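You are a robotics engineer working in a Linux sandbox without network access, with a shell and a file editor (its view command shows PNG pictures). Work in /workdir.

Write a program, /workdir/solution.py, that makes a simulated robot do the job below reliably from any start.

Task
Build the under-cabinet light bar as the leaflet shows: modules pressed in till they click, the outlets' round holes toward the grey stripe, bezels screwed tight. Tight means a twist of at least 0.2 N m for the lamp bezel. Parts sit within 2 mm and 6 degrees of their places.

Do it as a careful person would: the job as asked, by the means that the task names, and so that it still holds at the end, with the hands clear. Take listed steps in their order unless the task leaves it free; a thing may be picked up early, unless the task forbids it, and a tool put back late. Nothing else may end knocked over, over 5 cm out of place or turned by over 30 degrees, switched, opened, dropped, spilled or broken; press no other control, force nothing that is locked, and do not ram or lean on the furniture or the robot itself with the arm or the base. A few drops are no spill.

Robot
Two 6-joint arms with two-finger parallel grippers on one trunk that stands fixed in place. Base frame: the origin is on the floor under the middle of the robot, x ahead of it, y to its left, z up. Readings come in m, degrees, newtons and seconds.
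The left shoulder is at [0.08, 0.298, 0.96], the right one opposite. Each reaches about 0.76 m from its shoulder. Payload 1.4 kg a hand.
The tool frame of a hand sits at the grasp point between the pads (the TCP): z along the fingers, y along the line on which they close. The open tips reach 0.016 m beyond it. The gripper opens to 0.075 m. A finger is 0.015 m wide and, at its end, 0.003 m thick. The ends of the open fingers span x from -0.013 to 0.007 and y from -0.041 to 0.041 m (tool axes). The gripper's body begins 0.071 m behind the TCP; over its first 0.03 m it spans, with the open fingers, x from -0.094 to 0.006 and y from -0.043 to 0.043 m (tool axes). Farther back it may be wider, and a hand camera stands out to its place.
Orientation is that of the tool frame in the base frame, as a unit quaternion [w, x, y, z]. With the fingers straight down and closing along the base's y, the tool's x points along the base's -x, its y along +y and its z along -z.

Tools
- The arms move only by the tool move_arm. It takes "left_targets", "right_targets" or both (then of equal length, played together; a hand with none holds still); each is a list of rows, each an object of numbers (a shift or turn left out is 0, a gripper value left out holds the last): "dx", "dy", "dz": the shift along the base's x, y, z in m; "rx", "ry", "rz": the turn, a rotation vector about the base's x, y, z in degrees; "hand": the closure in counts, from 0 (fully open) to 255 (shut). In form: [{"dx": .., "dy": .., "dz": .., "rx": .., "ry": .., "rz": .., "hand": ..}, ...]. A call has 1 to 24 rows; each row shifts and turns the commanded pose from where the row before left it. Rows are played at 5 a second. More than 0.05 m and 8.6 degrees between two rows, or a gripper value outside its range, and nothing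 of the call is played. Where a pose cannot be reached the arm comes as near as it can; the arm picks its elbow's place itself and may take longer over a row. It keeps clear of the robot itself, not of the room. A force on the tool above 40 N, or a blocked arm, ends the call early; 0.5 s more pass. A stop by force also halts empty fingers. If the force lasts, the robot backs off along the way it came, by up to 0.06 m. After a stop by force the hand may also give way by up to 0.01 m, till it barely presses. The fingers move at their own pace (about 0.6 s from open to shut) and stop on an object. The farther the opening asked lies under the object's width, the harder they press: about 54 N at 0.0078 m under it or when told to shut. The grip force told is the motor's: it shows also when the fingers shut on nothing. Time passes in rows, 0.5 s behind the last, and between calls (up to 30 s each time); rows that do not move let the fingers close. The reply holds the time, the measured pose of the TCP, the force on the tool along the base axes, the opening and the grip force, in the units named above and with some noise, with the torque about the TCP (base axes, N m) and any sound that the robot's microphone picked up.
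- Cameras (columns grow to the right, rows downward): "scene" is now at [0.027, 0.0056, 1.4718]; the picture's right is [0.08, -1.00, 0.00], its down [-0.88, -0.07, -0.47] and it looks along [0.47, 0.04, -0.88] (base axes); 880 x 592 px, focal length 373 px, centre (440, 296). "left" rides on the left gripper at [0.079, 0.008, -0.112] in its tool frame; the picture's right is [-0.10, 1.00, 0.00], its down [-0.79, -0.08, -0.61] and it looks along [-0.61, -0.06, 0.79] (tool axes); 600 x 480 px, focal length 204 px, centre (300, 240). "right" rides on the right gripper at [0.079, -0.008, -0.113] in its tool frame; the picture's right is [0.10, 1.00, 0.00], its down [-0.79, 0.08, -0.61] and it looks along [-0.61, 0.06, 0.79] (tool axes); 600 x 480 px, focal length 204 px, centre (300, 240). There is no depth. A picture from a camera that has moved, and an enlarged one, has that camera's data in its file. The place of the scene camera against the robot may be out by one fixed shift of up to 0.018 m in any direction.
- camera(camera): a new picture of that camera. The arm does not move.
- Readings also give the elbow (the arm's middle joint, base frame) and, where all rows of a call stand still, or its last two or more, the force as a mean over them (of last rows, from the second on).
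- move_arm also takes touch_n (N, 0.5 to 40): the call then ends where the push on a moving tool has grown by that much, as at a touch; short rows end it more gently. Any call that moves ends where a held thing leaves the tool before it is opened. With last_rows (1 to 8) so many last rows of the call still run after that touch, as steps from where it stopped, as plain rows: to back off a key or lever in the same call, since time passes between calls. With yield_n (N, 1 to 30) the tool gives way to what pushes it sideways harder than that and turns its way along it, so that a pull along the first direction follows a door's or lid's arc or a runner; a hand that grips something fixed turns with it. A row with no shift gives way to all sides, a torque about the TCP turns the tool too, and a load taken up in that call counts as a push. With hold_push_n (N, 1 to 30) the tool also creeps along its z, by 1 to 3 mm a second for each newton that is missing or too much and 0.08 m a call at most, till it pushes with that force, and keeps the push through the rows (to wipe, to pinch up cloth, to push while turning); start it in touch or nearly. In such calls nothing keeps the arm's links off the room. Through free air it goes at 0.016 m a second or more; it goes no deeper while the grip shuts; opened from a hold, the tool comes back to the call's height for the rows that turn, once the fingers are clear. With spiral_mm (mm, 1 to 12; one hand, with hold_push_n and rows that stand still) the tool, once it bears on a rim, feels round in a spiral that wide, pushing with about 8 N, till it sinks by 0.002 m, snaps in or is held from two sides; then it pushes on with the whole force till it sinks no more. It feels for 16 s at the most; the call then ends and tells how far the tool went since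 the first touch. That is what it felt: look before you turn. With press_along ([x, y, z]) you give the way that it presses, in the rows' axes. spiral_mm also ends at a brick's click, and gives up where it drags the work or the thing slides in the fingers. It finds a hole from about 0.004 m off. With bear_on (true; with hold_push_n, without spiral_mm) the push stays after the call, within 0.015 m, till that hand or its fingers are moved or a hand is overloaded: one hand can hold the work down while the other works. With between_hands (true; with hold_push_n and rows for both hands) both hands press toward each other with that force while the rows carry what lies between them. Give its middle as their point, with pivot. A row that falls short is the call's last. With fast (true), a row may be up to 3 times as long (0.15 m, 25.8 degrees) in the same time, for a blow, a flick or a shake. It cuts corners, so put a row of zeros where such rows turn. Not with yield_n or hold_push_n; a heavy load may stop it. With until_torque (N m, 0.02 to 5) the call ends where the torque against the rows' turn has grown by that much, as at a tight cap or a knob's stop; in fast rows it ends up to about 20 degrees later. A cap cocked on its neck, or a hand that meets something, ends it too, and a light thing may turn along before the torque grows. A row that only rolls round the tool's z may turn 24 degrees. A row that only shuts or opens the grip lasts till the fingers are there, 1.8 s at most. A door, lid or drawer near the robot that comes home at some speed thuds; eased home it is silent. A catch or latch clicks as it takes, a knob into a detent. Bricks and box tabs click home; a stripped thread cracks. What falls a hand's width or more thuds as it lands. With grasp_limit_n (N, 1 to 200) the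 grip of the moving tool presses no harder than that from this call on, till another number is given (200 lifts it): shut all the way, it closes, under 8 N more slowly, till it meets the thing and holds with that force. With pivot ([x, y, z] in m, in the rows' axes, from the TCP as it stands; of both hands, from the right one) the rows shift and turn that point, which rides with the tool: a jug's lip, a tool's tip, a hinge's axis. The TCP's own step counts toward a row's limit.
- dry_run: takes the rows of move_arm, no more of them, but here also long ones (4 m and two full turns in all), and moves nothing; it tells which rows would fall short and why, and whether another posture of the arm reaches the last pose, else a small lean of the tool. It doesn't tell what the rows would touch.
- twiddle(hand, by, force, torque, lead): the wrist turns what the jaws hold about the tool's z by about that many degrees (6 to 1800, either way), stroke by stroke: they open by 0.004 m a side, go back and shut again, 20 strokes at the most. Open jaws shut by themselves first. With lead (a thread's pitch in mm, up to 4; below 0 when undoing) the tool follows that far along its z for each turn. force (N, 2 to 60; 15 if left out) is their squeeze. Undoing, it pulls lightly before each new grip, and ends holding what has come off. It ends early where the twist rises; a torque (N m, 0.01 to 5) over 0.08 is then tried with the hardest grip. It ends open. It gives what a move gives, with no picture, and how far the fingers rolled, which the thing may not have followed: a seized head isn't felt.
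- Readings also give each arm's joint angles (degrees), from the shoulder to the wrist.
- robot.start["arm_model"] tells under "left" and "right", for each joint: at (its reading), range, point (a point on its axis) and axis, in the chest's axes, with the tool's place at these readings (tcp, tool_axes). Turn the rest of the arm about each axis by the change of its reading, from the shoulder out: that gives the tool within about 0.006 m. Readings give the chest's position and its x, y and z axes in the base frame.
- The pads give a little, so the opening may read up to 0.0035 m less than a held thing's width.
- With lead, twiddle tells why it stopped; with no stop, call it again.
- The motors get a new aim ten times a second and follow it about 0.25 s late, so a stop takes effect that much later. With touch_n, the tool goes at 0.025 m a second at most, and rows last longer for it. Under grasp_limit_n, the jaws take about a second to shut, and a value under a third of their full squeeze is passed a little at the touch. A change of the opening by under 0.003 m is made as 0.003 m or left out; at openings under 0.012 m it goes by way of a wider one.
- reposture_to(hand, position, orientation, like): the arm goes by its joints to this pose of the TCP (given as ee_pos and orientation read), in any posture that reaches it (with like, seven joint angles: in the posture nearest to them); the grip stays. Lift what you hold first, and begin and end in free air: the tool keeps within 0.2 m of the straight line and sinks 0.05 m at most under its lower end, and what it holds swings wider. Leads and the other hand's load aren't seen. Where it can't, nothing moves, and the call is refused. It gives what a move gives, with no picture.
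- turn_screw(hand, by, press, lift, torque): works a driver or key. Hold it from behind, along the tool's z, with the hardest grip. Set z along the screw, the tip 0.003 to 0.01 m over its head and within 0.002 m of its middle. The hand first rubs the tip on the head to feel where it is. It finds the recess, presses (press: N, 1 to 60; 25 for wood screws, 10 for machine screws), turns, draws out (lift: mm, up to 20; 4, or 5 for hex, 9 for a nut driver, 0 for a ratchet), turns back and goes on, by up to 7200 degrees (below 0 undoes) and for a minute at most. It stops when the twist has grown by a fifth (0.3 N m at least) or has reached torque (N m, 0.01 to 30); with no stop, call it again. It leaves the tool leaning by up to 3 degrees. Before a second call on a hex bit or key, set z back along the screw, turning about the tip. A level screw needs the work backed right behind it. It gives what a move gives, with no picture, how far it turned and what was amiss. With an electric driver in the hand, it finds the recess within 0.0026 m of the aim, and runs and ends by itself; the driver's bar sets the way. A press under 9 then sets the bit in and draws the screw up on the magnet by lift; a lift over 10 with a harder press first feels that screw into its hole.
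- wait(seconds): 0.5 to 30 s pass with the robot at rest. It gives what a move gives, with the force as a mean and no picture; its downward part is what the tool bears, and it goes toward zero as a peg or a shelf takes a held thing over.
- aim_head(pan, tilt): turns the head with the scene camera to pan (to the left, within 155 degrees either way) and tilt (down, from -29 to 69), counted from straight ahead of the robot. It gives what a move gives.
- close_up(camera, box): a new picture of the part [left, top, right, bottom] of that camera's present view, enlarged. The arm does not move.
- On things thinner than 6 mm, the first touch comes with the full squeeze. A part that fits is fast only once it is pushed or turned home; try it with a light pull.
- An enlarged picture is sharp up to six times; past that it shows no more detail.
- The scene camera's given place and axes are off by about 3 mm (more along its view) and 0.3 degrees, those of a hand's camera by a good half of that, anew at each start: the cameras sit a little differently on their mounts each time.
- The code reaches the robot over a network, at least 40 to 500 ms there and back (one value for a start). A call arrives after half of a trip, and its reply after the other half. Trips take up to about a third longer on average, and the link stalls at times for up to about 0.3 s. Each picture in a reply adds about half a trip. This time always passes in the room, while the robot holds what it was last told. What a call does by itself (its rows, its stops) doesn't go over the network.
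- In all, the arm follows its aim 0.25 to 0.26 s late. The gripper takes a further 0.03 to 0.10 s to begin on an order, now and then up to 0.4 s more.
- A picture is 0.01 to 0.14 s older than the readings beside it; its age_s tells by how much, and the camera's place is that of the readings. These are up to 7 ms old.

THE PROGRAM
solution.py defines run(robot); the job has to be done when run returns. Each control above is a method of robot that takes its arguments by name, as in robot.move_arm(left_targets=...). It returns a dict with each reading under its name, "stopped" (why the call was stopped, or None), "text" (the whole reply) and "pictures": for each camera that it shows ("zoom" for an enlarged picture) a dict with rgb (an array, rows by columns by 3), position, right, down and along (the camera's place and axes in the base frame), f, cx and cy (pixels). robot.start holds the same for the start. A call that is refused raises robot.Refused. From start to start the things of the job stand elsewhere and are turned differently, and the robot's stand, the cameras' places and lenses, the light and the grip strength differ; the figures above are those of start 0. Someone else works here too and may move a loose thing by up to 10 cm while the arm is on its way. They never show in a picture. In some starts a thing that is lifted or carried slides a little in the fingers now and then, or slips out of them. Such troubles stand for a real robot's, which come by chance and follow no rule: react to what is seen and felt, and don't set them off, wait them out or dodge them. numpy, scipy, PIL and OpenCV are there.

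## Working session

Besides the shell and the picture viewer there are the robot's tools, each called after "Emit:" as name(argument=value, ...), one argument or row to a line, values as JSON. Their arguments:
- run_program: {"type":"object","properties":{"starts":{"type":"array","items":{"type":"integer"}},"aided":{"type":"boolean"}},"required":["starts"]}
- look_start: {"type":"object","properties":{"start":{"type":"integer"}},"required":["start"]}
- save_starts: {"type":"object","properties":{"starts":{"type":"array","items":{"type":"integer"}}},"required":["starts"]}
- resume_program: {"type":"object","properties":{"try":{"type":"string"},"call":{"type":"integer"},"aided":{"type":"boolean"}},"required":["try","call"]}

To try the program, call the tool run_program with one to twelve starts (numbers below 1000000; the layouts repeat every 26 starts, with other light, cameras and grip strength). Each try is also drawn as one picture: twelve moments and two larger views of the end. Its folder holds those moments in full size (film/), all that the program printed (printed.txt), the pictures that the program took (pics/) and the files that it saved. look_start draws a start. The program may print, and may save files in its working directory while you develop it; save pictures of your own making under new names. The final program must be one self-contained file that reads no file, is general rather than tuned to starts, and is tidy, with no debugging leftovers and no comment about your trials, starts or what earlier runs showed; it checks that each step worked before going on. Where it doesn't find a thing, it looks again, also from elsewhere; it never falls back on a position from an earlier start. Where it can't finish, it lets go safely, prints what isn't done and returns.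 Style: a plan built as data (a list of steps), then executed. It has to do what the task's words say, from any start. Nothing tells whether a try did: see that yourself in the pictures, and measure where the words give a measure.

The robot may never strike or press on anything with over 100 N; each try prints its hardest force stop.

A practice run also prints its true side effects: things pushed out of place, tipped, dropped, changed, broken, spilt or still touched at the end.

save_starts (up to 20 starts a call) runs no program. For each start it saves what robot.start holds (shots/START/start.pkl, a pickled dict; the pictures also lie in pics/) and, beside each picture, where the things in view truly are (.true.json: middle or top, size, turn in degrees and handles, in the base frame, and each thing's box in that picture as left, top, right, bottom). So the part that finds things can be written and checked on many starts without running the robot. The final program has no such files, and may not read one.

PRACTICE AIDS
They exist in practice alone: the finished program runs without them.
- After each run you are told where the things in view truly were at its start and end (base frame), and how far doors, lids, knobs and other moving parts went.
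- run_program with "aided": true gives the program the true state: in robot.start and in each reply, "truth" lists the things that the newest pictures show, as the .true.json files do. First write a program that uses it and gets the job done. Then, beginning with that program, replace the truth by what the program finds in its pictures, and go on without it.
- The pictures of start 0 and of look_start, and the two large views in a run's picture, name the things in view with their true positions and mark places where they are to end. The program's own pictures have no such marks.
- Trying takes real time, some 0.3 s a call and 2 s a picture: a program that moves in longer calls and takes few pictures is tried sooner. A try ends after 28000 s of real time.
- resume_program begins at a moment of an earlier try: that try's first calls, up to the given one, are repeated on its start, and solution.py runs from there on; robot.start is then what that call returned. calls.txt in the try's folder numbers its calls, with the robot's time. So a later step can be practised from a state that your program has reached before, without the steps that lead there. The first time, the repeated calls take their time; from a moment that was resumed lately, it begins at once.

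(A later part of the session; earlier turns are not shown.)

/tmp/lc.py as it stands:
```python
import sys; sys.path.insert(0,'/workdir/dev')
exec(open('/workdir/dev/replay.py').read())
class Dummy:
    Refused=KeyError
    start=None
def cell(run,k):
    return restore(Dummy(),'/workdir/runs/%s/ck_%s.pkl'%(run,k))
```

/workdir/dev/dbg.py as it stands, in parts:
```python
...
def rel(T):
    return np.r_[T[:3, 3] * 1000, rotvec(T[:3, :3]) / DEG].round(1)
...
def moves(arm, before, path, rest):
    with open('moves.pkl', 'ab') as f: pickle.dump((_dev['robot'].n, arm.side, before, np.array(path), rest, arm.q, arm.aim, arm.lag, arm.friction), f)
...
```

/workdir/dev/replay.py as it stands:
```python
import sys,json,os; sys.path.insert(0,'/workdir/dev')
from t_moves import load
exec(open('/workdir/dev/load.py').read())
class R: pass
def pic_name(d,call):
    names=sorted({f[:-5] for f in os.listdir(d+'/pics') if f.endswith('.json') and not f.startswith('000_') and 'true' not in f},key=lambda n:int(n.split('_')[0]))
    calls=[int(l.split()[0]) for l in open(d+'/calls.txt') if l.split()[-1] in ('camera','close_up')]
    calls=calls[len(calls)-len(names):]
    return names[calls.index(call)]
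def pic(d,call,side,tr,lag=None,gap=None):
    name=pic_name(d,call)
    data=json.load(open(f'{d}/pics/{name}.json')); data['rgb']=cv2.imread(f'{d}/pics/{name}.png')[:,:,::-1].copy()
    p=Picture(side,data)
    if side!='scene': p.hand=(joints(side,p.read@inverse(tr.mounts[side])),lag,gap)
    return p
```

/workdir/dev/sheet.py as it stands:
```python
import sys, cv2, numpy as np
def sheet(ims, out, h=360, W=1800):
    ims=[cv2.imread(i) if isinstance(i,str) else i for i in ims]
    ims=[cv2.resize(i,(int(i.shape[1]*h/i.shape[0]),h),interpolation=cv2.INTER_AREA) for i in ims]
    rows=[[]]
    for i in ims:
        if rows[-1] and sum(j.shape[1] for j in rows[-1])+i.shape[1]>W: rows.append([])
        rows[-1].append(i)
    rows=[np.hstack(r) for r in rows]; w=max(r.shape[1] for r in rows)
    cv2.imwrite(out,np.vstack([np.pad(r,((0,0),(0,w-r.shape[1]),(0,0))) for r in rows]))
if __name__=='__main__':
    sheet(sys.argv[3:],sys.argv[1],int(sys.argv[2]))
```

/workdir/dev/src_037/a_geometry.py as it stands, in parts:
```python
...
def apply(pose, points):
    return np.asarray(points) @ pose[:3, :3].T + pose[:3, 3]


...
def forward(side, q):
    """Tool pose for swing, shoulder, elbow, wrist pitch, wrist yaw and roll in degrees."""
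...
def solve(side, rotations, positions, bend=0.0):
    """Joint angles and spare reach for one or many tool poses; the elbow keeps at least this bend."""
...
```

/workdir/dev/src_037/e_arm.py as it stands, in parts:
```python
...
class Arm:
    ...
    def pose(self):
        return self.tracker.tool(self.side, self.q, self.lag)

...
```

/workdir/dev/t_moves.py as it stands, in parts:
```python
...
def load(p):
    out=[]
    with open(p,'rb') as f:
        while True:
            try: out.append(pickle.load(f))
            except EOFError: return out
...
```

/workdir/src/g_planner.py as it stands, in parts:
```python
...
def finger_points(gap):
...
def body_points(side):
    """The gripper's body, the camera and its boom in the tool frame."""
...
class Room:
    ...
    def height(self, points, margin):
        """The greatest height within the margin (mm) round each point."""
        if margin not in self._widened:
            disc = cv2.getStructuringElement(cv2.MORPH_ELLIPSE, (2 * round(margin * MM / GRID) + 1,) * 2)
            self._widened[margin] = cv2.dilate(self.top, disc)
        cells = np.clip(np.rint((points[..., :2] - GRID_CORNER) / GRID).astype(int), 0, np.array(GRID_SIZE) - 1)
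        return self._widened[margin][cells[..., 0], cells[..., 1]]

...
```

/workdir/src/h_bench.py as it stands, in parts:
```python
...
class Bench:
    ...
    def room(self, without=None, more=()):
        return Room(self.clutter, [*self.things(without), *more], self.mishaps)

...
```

View /tmp/s.png

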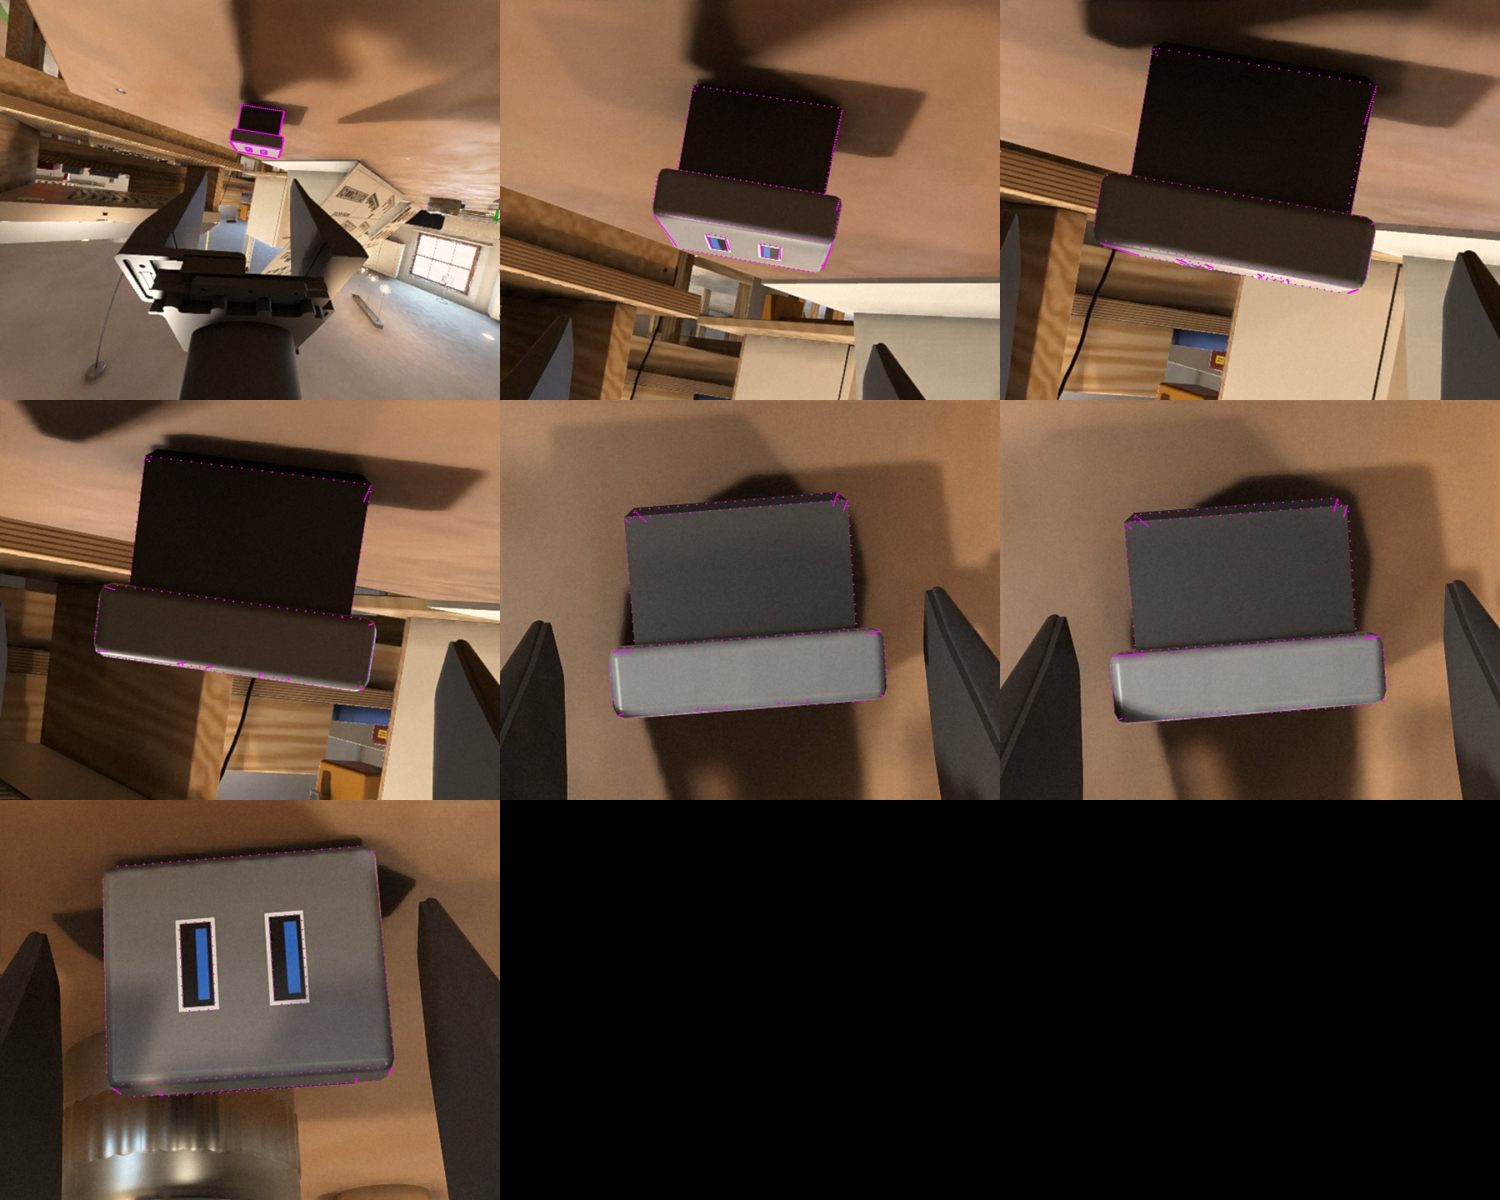

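```bash
cd /workdir; cat > /tmp/t.py <<'E'
exec(open('/tmp/lc.py').read())
def moves_of(d):
    f=open(d+'/moves.pkl','rb'); o=[]
    while True:
        try: o.append(pickle.load(f))
        except EOFError: return o
for n,side,before,path,rest,q,aim,lag,fr in moves_of('runs/037_start29'):
    if 404<=n<=414 or 432<=n<=438 or 294<=n<=299 or 325<=n<=340: print(n,side,'goal',path[-1],'q-goal',q-path[-1],'aim-q',aim-q, 'spare %.1f'%(1000*solve(side,forward(side,path[-1])[:3,:3],forward(side,path[-1])[:3,3])[1]))
c=cell('037_start29','t3'); a=c.arms['left']; T=a.pose(); room=c.room()
p=[p for p in c.parts if p.kind=='usb'][0]; room=c.room(p)
for name,pts in (('fingers',finger_points(a.gap)),('body',body_points('left'))):
    w=apply(T,pts); h=(w[:,2]-room.height(w,0))*1000; k=np.argsort(h)[:4]; print(name,[(np.round(pts[i]*1000).tolist(),round(h[i],1)) for i in k])
    h=(w[:,2]-room.height(w,12))*1000; k=np.argsort(h)[:4]; print(name,[(np.round(pts[i]*1000).tolist(),round(h[i],1)) for i in k])
print(rel(T), a.pose()[:3,:3].round(2))
E
python /tmp/t.py
```

```text
296 right goal [  8.4  76.8  26.1  20.1 -23.2 -23.7] q-goal [-0.1 -0.2  0.3 -0.5 -0.1  0.1] aim-q [ 0.1  1.4 -1.1 -0.2 -0.3 -0.5] spare 13.3
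297 right goal [  8.4  78.7  25.2  19.  -23.2 -24. ] q-goal [-0.1 -0.   0.1  0.  -0.2 -0.2] aim-q [ 0.3  1.2 -0.9 -0.7  0.1 -0.4] spare 12.4
326 right goal [  8.4  76.4  29.9  11.7 -14.9 -17.1] q-goal [-0.2  0.4  0.1 -0.4 -0.2 -0. ] aim-q [ 0.4  0.9 -0.4 -0.2  0.7  0.4] spare 17.5
327 right goal [  8.4  75.4  29.8  12.6 -14.6 -16.9] q-goal [-0.   1.  -0.6  0.4  0.1 -0. ] aim-q [ 0.3 -2.3 -0.1  0.2  0.4  0.6] spare 17.4
328 right goal [  8.4  76.1  29.7  12.1 -14.6 -16.9] q-goal [-0.1  0.5 -0.5  0.1  0.   0.1] aim-q [ 0.3 -1.8  1.3 -0.7  0.2  0.5] spare 17.2
329 right goal [  8.3  78.1  29.1  10.7 -14.8 -17. ] q-goal [-0.1 -0.3  1.4 -0.1  0.1  0. ] aim-q [ 0.2  1.7 -1.3 -0.5 -0.4 -0.3] spare 16.5
331 right goal [  8.   77.3  29.1  11.8 -15.9 -17.7] q-goal [ 0.   0.1  0.9 -0.5  0.1  0. ] aim-q [-0.1 -1.5 -1.7  1.1 -0.6 -0.6] spare 16.6
332 right goal [  7.9  78.1  28.7  11.3 -15.9 -17.7] q-goal [-0.2 -0.6  1.  -0.1 -0.1  0. ] aim-q [-0.   2.  -1.8  0.7 -0.4 -0.6] spare 16.1
333 right goal [  7.9  78.4  28.7  11.3 -15.9 -17.7] q-goal [-0.   0.   0.3 -0.1 -0.1 -0.1] aim-q [ 0.2  1.4 -1.2  0.7  0.4 -0.5] spare 16.1
334 right goal [  8.1  77.3  29.   12.  -15.6 -17.7] q-goal [-0.   0.7 -0.6 -0.6  0.1  0. ] aim-q [ 0.3 -2.1 -0.1  1.2  0.4 -0.2] spare 16.4
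335 right goal [  8.1  78.1  28.7  11.3 -15.6 -17.7] q-goal [-0.1  0.3  1.4 -0.7 -0.1 -0.1] aim-q [ 0.3  1.  -0.5  0.2  0.2  0.2] spare 16.1
336 right goal [  8.1  77.3  29.2  11.8 -15.7 -17.6] q-goal [-0.1  0.5 -0.3 -0.5 -0.1 -0.1] aim-q [ 0.4 -2.  -0.5  1.1  0.3  0.5] spare 16.7
337 right goal [  8.1  78.1  28.7  11.3 -15.6 -17.5] q-goal [-0.1 -0.  -0.8 -0.2  0.1  0.1] aim-q [0.3 1.5 0.  0.6 0.4 0.4] spare 16.1
338 right goal [  8.1  78.4  28.7  11.2 -15.6 -17.5] q-goal [-0.1  0.8 -0.9  0.9 -0.1 -0.1] aim-q [ 0.3  0.6  1.6 -0.4  0.5  0. ] spare 16.1
339 right goal [  8.1  77.3  29.2  12.  -15.5 -17.6] q-goal [-0.1  0.8 -1.5  0.2 -0.1  0.1] aim-q [ 0.3 -2.2  2.3 -0.2  0.6 -0.4] spare 16.7
340 right goal [  8.1  78.1  28.9  11.1 -15.5 -17.7] q-goal [-0.1 -0.1 -1.   1.  -0.2  0. ] aim-q [ 0.4 -0.7  1.8 -1.5  0.6 -0.6] spare 16.4
406 left goal [-10.7  48.6  71.8  72.5  20.4 -61. ] q-goal [ 0.1 -0.2 -0.8  0.6  0.3  0.2] aim-q [-0.4  1.3 -0.2  0.1 -0.9 -0.7] spare 98.1
407 left goal [-10.5  52.6  72.9  67.5  20.1 -60.8] q-goal [-0.1 -0.7 -0.5  1.   0.2 -0.2] aim-q [ 0.1  1.9  1.3 -1.6 -0.8  0.1] spare 100.9
409 left goal [-10.5  52.6  73.1  67.2  20.2 -60.7] q-goal [-0.  -0.8 -0.5  1.   0.1 -0.2] aim-q [ 0.2  1.9  1.4 -1.6 -0.8  0.7] spare 101.4
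410 left goal [-10.4  52.6  73.1  67.2  20.2 -60.5] q-goal [-0.  -0.8 -0.4  0.9  0.1 -0.3] aim-q [ 0.3  1.9  1.4 -1.6 -0.7  0.8] spare 101.4
411 left goal [-10.3  52.6  73.1  67.2  20.2 -60.5] q-goal [-0.1 -0.7 -0.5  0.9  0.  -0.2] aim-q [ 0.4  1.9  1.4 -1.6 -0.7  0.7] spare 101.4
412 left goal [-10.3  52.6  73.1  67.2  20.2 -60.5] q-goal [-0.1 -0.7 -0.5  0.9  0.1 -0.1] aim-q [ 0.4  1.9  1.5 -1.6 -0.7  0.7] spare 101.4
413 left goal [-10.3  52.6  73.1  67.2  20.2 -60.5] q-goal [-0.  -0.7 -0.3  0.6  0.1 -0. ] aim-q [ 0.3  1.9  1.3 -1.3 -0.7  0.6] spare 101.4
414 left goal [-10.3  52.6  73.1  67.2  20.2 -60.5] q-goal [ 0.  -0.6 -0.4  0.7  0.2  0.3] aim-q [ 0.2  1.8  1.4 -1.4 -0.8  0.3] spare 101.4
434 left goal [-11.4  49.8  69.2  75.3  18.7 -62.5] q-goal [ 0.1 -0.3 -0.   0.   0.1 -0.1] aim-q [-0.4  1.7 -1.1  0.8 -0.9 -0.4] spare 91.2
435 left goal [-11.   53.5  70.7  70.2  18.3 -62.1] q-goal [ 0.1 -1.   0.2  1.   0.3 -0.3] aim-q [ 0.1  2.5  0.9 -1.8 -1.   0.8] spare 95.1
437 left goal [-10.7  53.6  70.8  70.   18.7 -61.7] q-goal [-0.1 -1.1 -0.   1.2 -0.   0. ] aim-q [ 0.4  2.5 -0.2 -2.1  0.   0.5] spare 95.3
438 left goal [-10.7  53.6  70.6  70.   18.8 -61.7] q-goal [-0.1 -1.  -0.1  1.4 -0.  -0.1] aim-q [ 0.4  2.4 -0.8 -2.3  0.6  0.4] spare 94.9
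fingers [([-6.0, -33.0, 16.0], np.float64(12.2)), ([-6.0, -31.0, 16.0], np.float64(12.3)), ([-6.0, 31.0, 16.0], np.float64(14.7)), ([1.0, -33.0, 16.0], np.float64(14.8))]
fingers [([-6.0, -33.0, 16.0], np.float64(12.2)), ([-6.0, -31.0, 16.0], np.float64(12.3)), ([-6.0, 31.0, 16.0], np.float64(14.7)), ([1.0, -33.0, 16.0], np.float64(14.8))]
body [([-94.0, -48.0, -71.0], np.float64(25.5)), ([-94.0, -24.0, -71.0], np.float64(26.5)), ([-45.0, -48.0, -71.0], np.float64(43.9)), ([-94.0, -48.0, -101.0], np.float64(53.3))]
body [([-94.0, -48.0, -71.0], np.float64(14.6)), ([-94.0, -24.0, -71.0], np.float64(15.6)), ([-94.0, 0.0, -71.0], np.float64(27.4)), ([-94.0, -48.0, -101.0], np.float64(42.4))]
[ 401.4  138.4  770.1   69.8 -142.5   10.7] [[-0.6 -0.8 -0.3]
 [-0.7  0.6 -0.3]
 [ 0.4  0.  -0.9]]
```

```bash
cd /workdir; ls runs/037_start29/film; grep -n "^40[5-9] \|^41[0-4] \|^43[4-9] " runs/037_start29/calls.txt | head -20; python dev/sheet.py /tmp/s.png 600 runs/037_start29/fits/0{405,428}_*.jpg
```

```text
00_0s.png
01_70s.png
02_116s.png
03_234s.png
04_434s.png
05_584s.png
06_761s.png
07_896s.png
08_1228s.png
09_1680s.png
10_1866s.png
11_2107s.png
405:405 606.9 s close_up
406:406 609.1 s move_arm
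407:407 611.9 s move_arm
408:408 612.0 s close_up
409:409 613.7 s move_arm
410:410 615.3 s move_arm
411:411 616.9 s move_arm
412:412 618.5 s move_arm
413:413 620.1 s move_arm
414:414 621.7 s move_arm
434:434 654.4 s move_arm
435:435 657.2 s move_arm
436:436 657.3 s close_up
437:437 659.1 s move_arm
438:438 660.7 s move_arm
439:439 662.3 s move_arm
```

View /tmp/s.png

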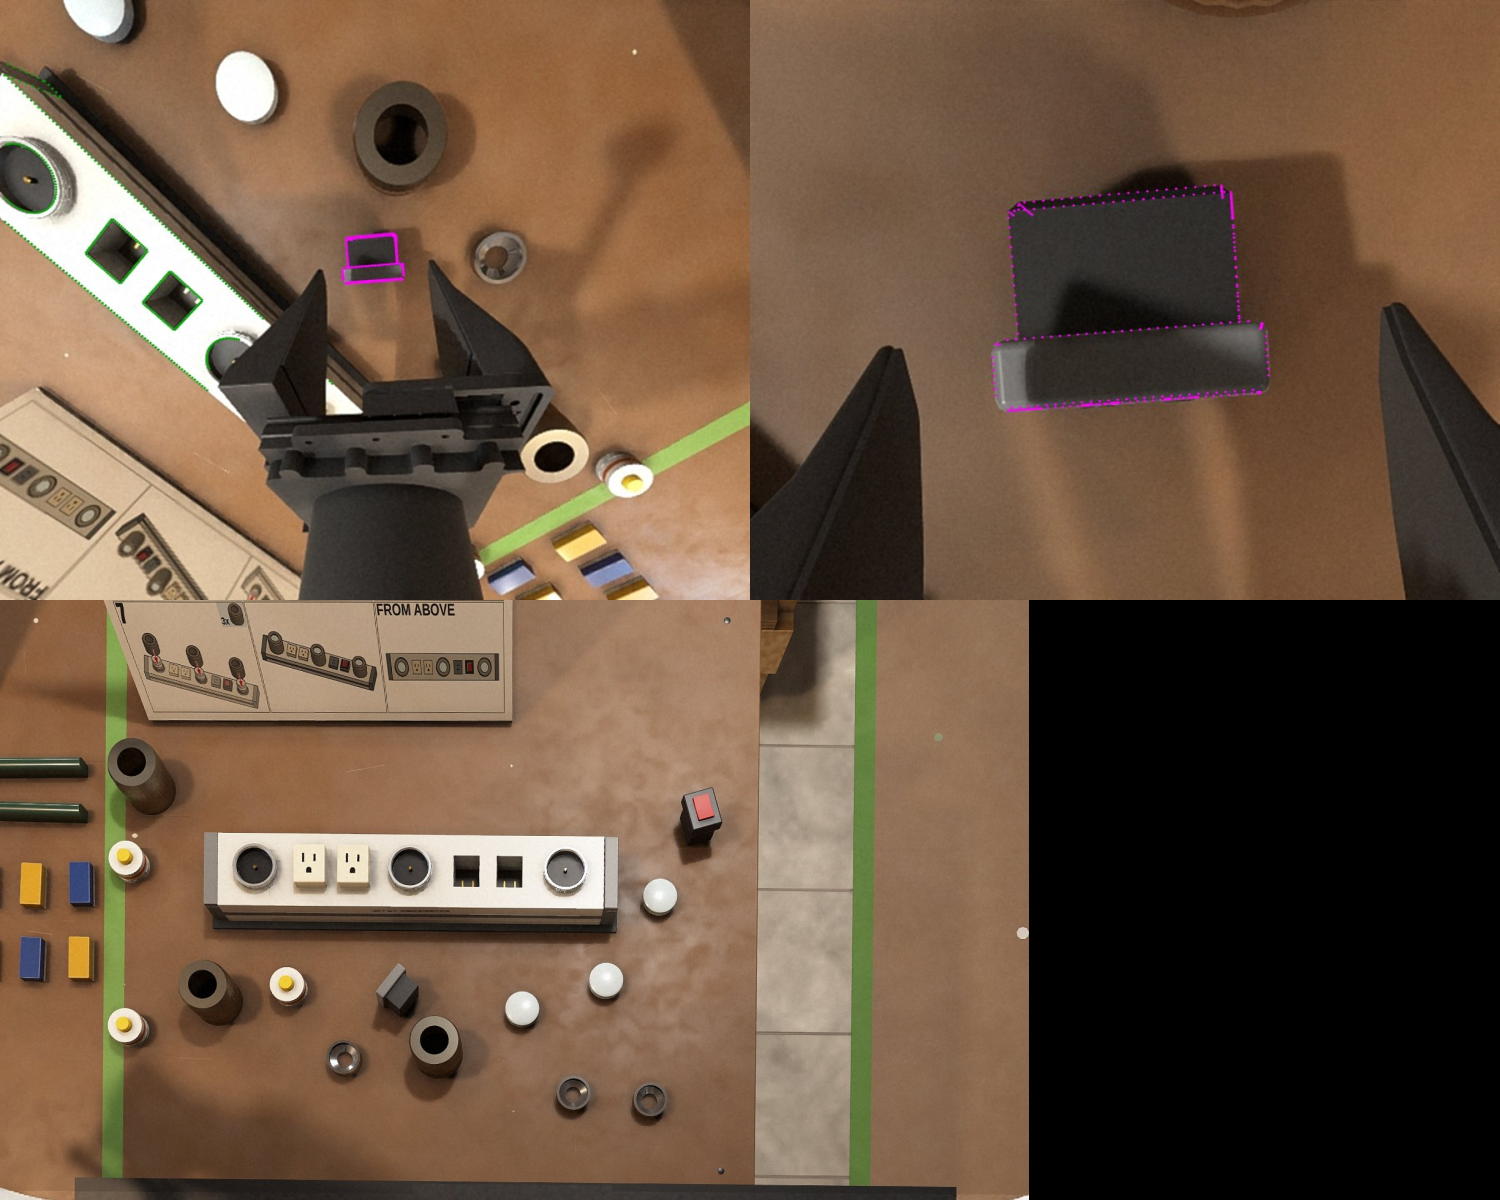

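```bash
cd /workdir; sed -n '/^ 765 =====/,/CKPT 15 /p' runs/037_start28/out.txt | grep -v "stray?\|settle\|bear\|sunk" | cut -c1-150; grep -h " far " runs/037*/out.txt | awk '{d=$4-$3; if ($6>2 || d>0.04) print}' | head -40; grep -h " far " runs/037*/out.txt | wc -l
```

```text
 765 ===== right reflector
 765 choose reflector [ 636.8 -105.5    0. ] right [ 2.4 54.  50.  36.   0. ]
 775   far 0.65 0.65 jump 0.1
 775   look 0.82 [-0.5 -3.   0.   0.   0.   0. ] bar 0.65 [528.4  12.2  -0.7]
 775   sighted reflector [-0.5 -3.   0.   0.   0.   0. ] facing 1.00
 779   look 0.88 [-0.5 -2.8  0.   0.   0.   0. ]
 784   shut 37.4
 786   look 0.88 [ 0.9 -0.1 -0.4 -0.3 -0.  -0. ]
 786   mount cost 1.8 of 9.4 held [-1.1  0.7 -1.9 -0.4 -0.2 -0.1]
 791   far 0.75 0.74 jump 0.1
 791   look 0.80 [ 1.1  0.  -0.4 -0.2 -0.1 -0. ] bar 0.75 [529.2  13.7  -0.6]
 803   far 0.69 0.69 jump 0.0
 803   look 0.85 [ 1.2  0.2 -0.5 -1.4  0.9 -0. ] bar 0.69 [529.4  14.5  -0.5]
 803   in? [ 0.5  0.5 -0.2 -0.2  0.2 -0.1]
 809   far 0.49 0.49 jump 0.0
 809   look 0.78 [-0.1 -0.3 -1.  -0.2  0.2  0. ] bar 0.49 [529.3  14.4  -0.6]
right reflector: the housing isn't where it was
 809 CKPT t2 t=1159
 821 head: bar 0.89 0.89 [527.4  12.1  -0.9] [527.4  12.1  -0.9]
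 821 survey 6 lens(339,116) lens(523,-298) lens(686,-343) bezel(405,-9) bezel(304,27) bezel(644,150)
 821 ===== right reflector
 826   far 0.67 0.67 jump 0.1
 826   look 0.82 [ 0.1  0.7 -0.5 -0.2 -0.1  0. ] bar 0.67 [527.9  11.7  -0.6]
 826   sits [ 0.1  0.7 -0.5 -0.2 -0.1  0. ]
 826 CKPT 12 t=1192
 826 ===== left lens
 826 choose lens [339.  116.2   0. ] left [  0.  54. 330.  12.   0.]
 833   far 0.71 0.71 jump 0.6
 833   look 0.88 [ 0.5 -0.3  0.   0.   0.   0. ] bar 0.71 [527.8  11.9  -0.6]
 833   sighted lens [ 0.5 -0.3  0.   0.   0.   0. ] facing 1.00
 836   look 0.89 [ 0.5 -0.2  0.   0.   0.   0. ]
 837   shut 37.5
 839   look 0.87 [-0.   0.  -0.1 -0.   0.1 -0. ]
 839   mount cost 0.0 of 8.2 held [ 0.8 -0.  -0.4  0.  -0.   0.4]
 844   look 0.81 [ 0.1 -0.  -0.2  0.   0.   0. ] bar 0.86 [528.2  12.3  -0.8]
 845   look 0.88 [0.3 0.5 0.5 0.1 0.1 0. ]
 845   beneath reflector 0.88 yellow 0.29 [0.3 0.5 0.5 0.1 0.1 0. ]
 848   far 0.75 0.75 jump 0.9
 848   look 0.83 [ 0.  -0.  -0.1 -0.1  0.   0. ] bar 0.75 [527.7  12.3  -0.8]
 854   look 0.80 [ 0.1 -0.  -0.2  0.1 -0.1 -0. ] bar 0.85 [528.9  12.1  -0.7]
 854   on? [-1.5  0.4  0.3  0.3 -0.  -0. ]
 857   line up 64.88520211497561 -37.11479788502438 9
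 863   look 0.75 [-1.4  0.5  0.6  0.2  0.1  0. ] bar 0.85 [528.1  12.   -0.9]
 866   pinched 38.5
 872   pinched 38.5
 876   far 0.76 0.77 jump 0.0
 876   look 0.73 [-0.2 -0.3  0.2  0.   0.2  0. ] bar 0.76 [528.9  12.4  -0.8]
 876   sits [-0.2 -0.3  0.2  0.   0.2 -0. ]
 876 CKPT 13 t=1265
 876 ===== middle lens
 876 choose lens [ 523.6 -298.1    0. ] right [ 1. 54.  0. 30.  0.]
 884   far 0.69 0.67 jump 0.2
 884   look 0.83 [2.9 0.6 0.1 0.  0.  0. ] bar 0.69 [528.9  11.1  -0.8]
 884   sighted lens [2.9 0.6 0.1 0.  0.  0. ] facing 1.00
 887   look 0.75 [2.8 0.5 0.  0.  0.  0. ]
 889   shut 37.3
 891   look 0.80 [ 0.5 -0.8  1.2 -0.2 -1.3  0. ]
 891   mount cost 2.5 of 9.0 held [-0.9  0.7  1.1 -0.1  0.7  0.3]
 896   far 0.72 0.73 jump 0.1
 896   look 0.80 [ 0.4 -0.8  1.2 -0.1 -1.3 -0. ] bar 0.72 [526.5  12.5  -0.9]
 897   look 0.84 [ 0.9 -1.1 -0.4  0.6  0.7  0. ]
 897   beneath reflector 0.84 yellow 0.59 [ 0.9 -1.1 -0.4  0.6  0.7  0. ]
 900   look 0.67 [ 0.7 -0.8  1.1 -0.2 -1.4 -0. ] bar 0.84 [527.8  13.1  -0.7]
 906   look 0.77 [ 0.4 -0.7  1.2 -0.  -1.3 -0. ] bar 0.85 [527.5  12.8  -0.6]
 906   on? [-0.7  0.4  1.5  0.2  0.2 -0.1]
 909   line up 88.40577948239408 -13.594220517605919 33
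 915   look 0.73 [ 0.   0.5  0.7 -0.2 -0.1  0. ] bar 0.87 [526.7  12.6  -0.6]
 918   pinched 38.2
 924   pinched 38.3
 928   far 0.65 0.65 jump 0.0
 928   look 0.51 [-0.3 -0.5  0.1  0.7 -0.1  0. ] bar 0.65 [526.4  13.9  -0.7]
 928   sits [-0.3 -0.5  0.1  0.7 -0.1  0. ]
 933   far 0.77 0.78 jump 0.0
 933   look 0.61 [-0.5 -0.1  0.8  0.4  0.4  0. ] bar 0.77 [527.1  13.5  -0.5]
 933   sits [-0.5 -0.1  0.8  0.4  0.4 -0. ]
 937   look 0.56 [-0.  -0.3  0.3  0.2  0.1  0. ] bar 0.88 [526.6  13.4  -0.7]
 937   sits [-0.  -0.3  0.3  0.2  0.1 -0. ]
 937   line up 88.60840419099947 -13.391595809000535 33
 941   far 0.64 0.64 jump 0.0
 941   look 0.46 [-0.6 -0.9  1.   1.2 -0.9  0. ] bar 0.64 [526.6  14.1  -0.7]
 944   pinched 38.3
 950   pinched 38.2
 954   look 0.77 [ 0.2 -0.   0.5 -0.2 -0.1  0. ] bar 0.85 [526.1  13.4  -0.7]
 954   sits [ 0.2 -0.   0.5 -0.2 -0.1 -0. ]
 954 CKPT 14 t=1387
 954 ===== right lens
 954 choose lens [ 686.1 -343.2    0. ] right [ 2.3 54.   0.  39.   0. ]
 960   look 0.77 [-0.1  0.  -0.   0.   0.   0. ] bar 0.00 [526.1  13.3  -0.7]
 960   sighted lens [-0.1  0.  -0.   0.   0.   0. ] facing 1.00
 964   look 0.72 [-0.1 -0.1 -0.   0.   0.   0. ]
 965   shut 37.4
 967   look 0.82 [ 1.  -0.6  1.8 -0.4 -1.8 -0. ]
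 967   mount cost 3.6 of 9.7 held [-0.7  0.5  1.8 -0.4  1.4  0.1]
 972   far 0.60 0.62 jump 0.3
 972   look 0.80 [ 0.9 -0.7  1.9 -0.4 -2.  -0. ] bar 0.62 [527.6  13.7  -0.4]
 973   look 0.77 [-0.1 -0.   0.1 -0.4  0.4  0. ]
 973   beneath reflector 0.77 yellow 0.66 [-0.1 -0.   0.1 -0.4  0.4  0. ]
 976   far 0.69 0.70 jump 0.0
 976   look 0.81 [ 1.  -0.7  1.9 -0.4 -2.  -0. ] bar 0.69 [527.5  14.1  -0.5]
 982   far 0.59 0.59 jump 0.0
 982   look 0.81 [-0.2 -1.   2.4 -0.3 -2.7  0. ] bar 0.59 [527.3  15.3  -0.3]
 982   on? [-1.8  0.4  2.2  0.2 -1.   0.1]
 985   line up 71.39764661562353 -30.60235338437647 9
 991   far 0.74 0.74 jump 0.0
 991   look 0.72 [ 0.5  0.9 -0.   0.7  0.2  0. ] bar 0.74 [527.2  14.7  -0.6]
 996   pinched 38.6
1001   pinched 38.6
1005   far 0.62 0.62 jump 0.1
1005   look 0.49 [ 0.2 -0.3  0.2 -0.  -0.   0. ] bar 0.62 [526.5  13.2  -0.5]
1005   sits [ 0.2 -0.3  0.2 -0.  -0.  -0. ]
1010   look 0.48 [ 0.5 -0.4  0.2  0.3  0.3  0. ] bar 0.82 [526.2  13.7  -0.6]
1010   sits [ 0.5 -0.4  0.2  0.3  0.3  0. ]
1014   far 0.69 0.69 jump 0.0
1014   look 0.60 [ 0.5 -0.2  0.3 -0.3  0.2  0. ] bar 0.69 [526.6  12.8  -0.5]
1014   sits [ 0.5 -0.2  0.3 -0.3  0.2 -0. ]
1014   line up 95.3346151478703 -6.665384852129698 6
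1019   far 0.69 0.69 jump 0.0
1019   look 0.81 [ 0.3 -0.1 -0.   0.1  0.7  0. ] bar 0.69 [527.3  12.3  -0.7]
1024   pinched 38.5
1030   pinched 38.6
1034   look 0.58 [-0.2  0.4 -0.1 -0.1 -0.3  0. ] bar 0.80 [526.9  12.9  -0.6]
1034   sits [-0.2  0.4 -0.1 -0.1 -0.3 -0. ]
1039   look 0.47 [ 0.3 -0.1  0.2  0.2  0.1  0. ] bar 0.79 [526.8  12.2  -0.6]
1039   sits [ 0.3 -0.1  0.2  0.2  0.1 -0. ]
1043   far 0.60 0.61 jump 0.0
1043   look 0.65 [ 0.2  0.   0.4 -0.1  0.2  0. ] bar 0.60 [526.7  12.2  -0.5]
1043   sits [ 0.2  0.   0.4 -0.1  0.2  0. ]
1043 CKPT 15 t=1525
  35   far 0.74 0.74 jump 6.3
 346   far 0.77 0.81 jump 3.1
 598   far 0.50 0.57 jump 11.2
 741   far 0.74 0.74 jump 2.3
 319   far 0.56 0.66 jump 0.6
 369   far 0.73 0.83 jump 2.0
 476   far 0.58 0.61 jump 3.1
 654   far 0.65 0.67 jump 13.2
1148   far 0.77 0.79 jump 16.0
 637   far 0.75 0.75 jump 2.3
 216   far 0.63 0.74 jump 2.0
 335   far 0.47 0.64 jump 10.9
1103   far 0.76 0.76 jump 2.4
79
```

```bash
cd /workdir; python dev/sheet.py /tmp/s.png 560 runs/037_start28/fits/{0809,0982,1010}_look.jpg; grep -H " far " runs/037*/out.txt | awk '$7>10'
```

```text
runs/037_start26/out.txt: 598   far 0.50 0.57 jump 11.2
runs/037_start28/out.txt: 654   far 0.65 0.67 jump 13.2
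runs/037_start33/out.txt: 335   far 0.47 0.64 jump 10.9
```

View /tmp/s.png

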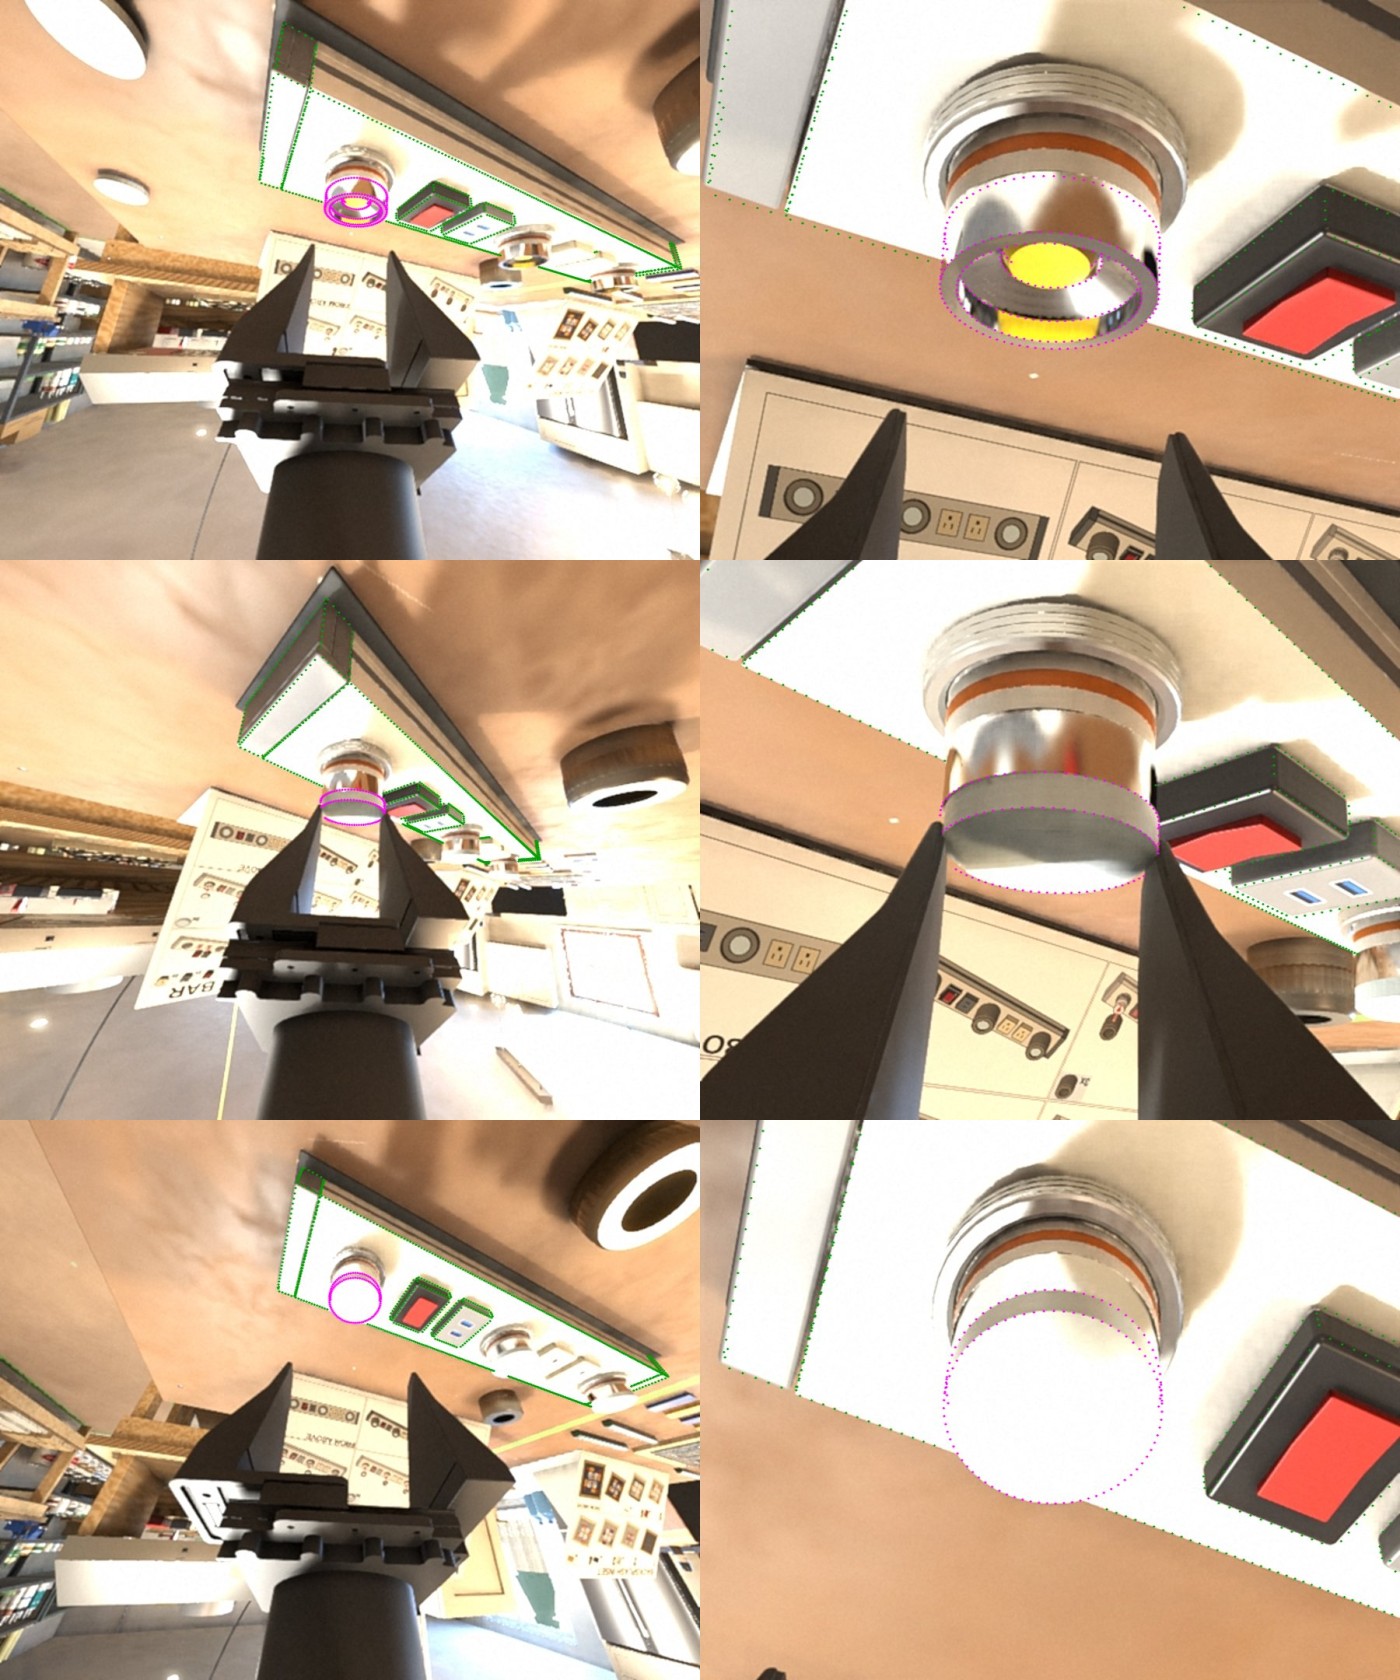

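```bash
cd /workdir; wc -l src/*
```

```text
   165 src/a_geometry.py
   354 src/b_shapes.py
   107 src/c_vision.py
   218 src/d_tracker.py
   214 src/e_arm.py
   310 src/f_survey.py
   295 src/g_planner.py
   207 src/h_bench.py
   276 src/i_handler.py
   352 src/j_fitter.py
   158 src/k_main.py
  2656 total
```

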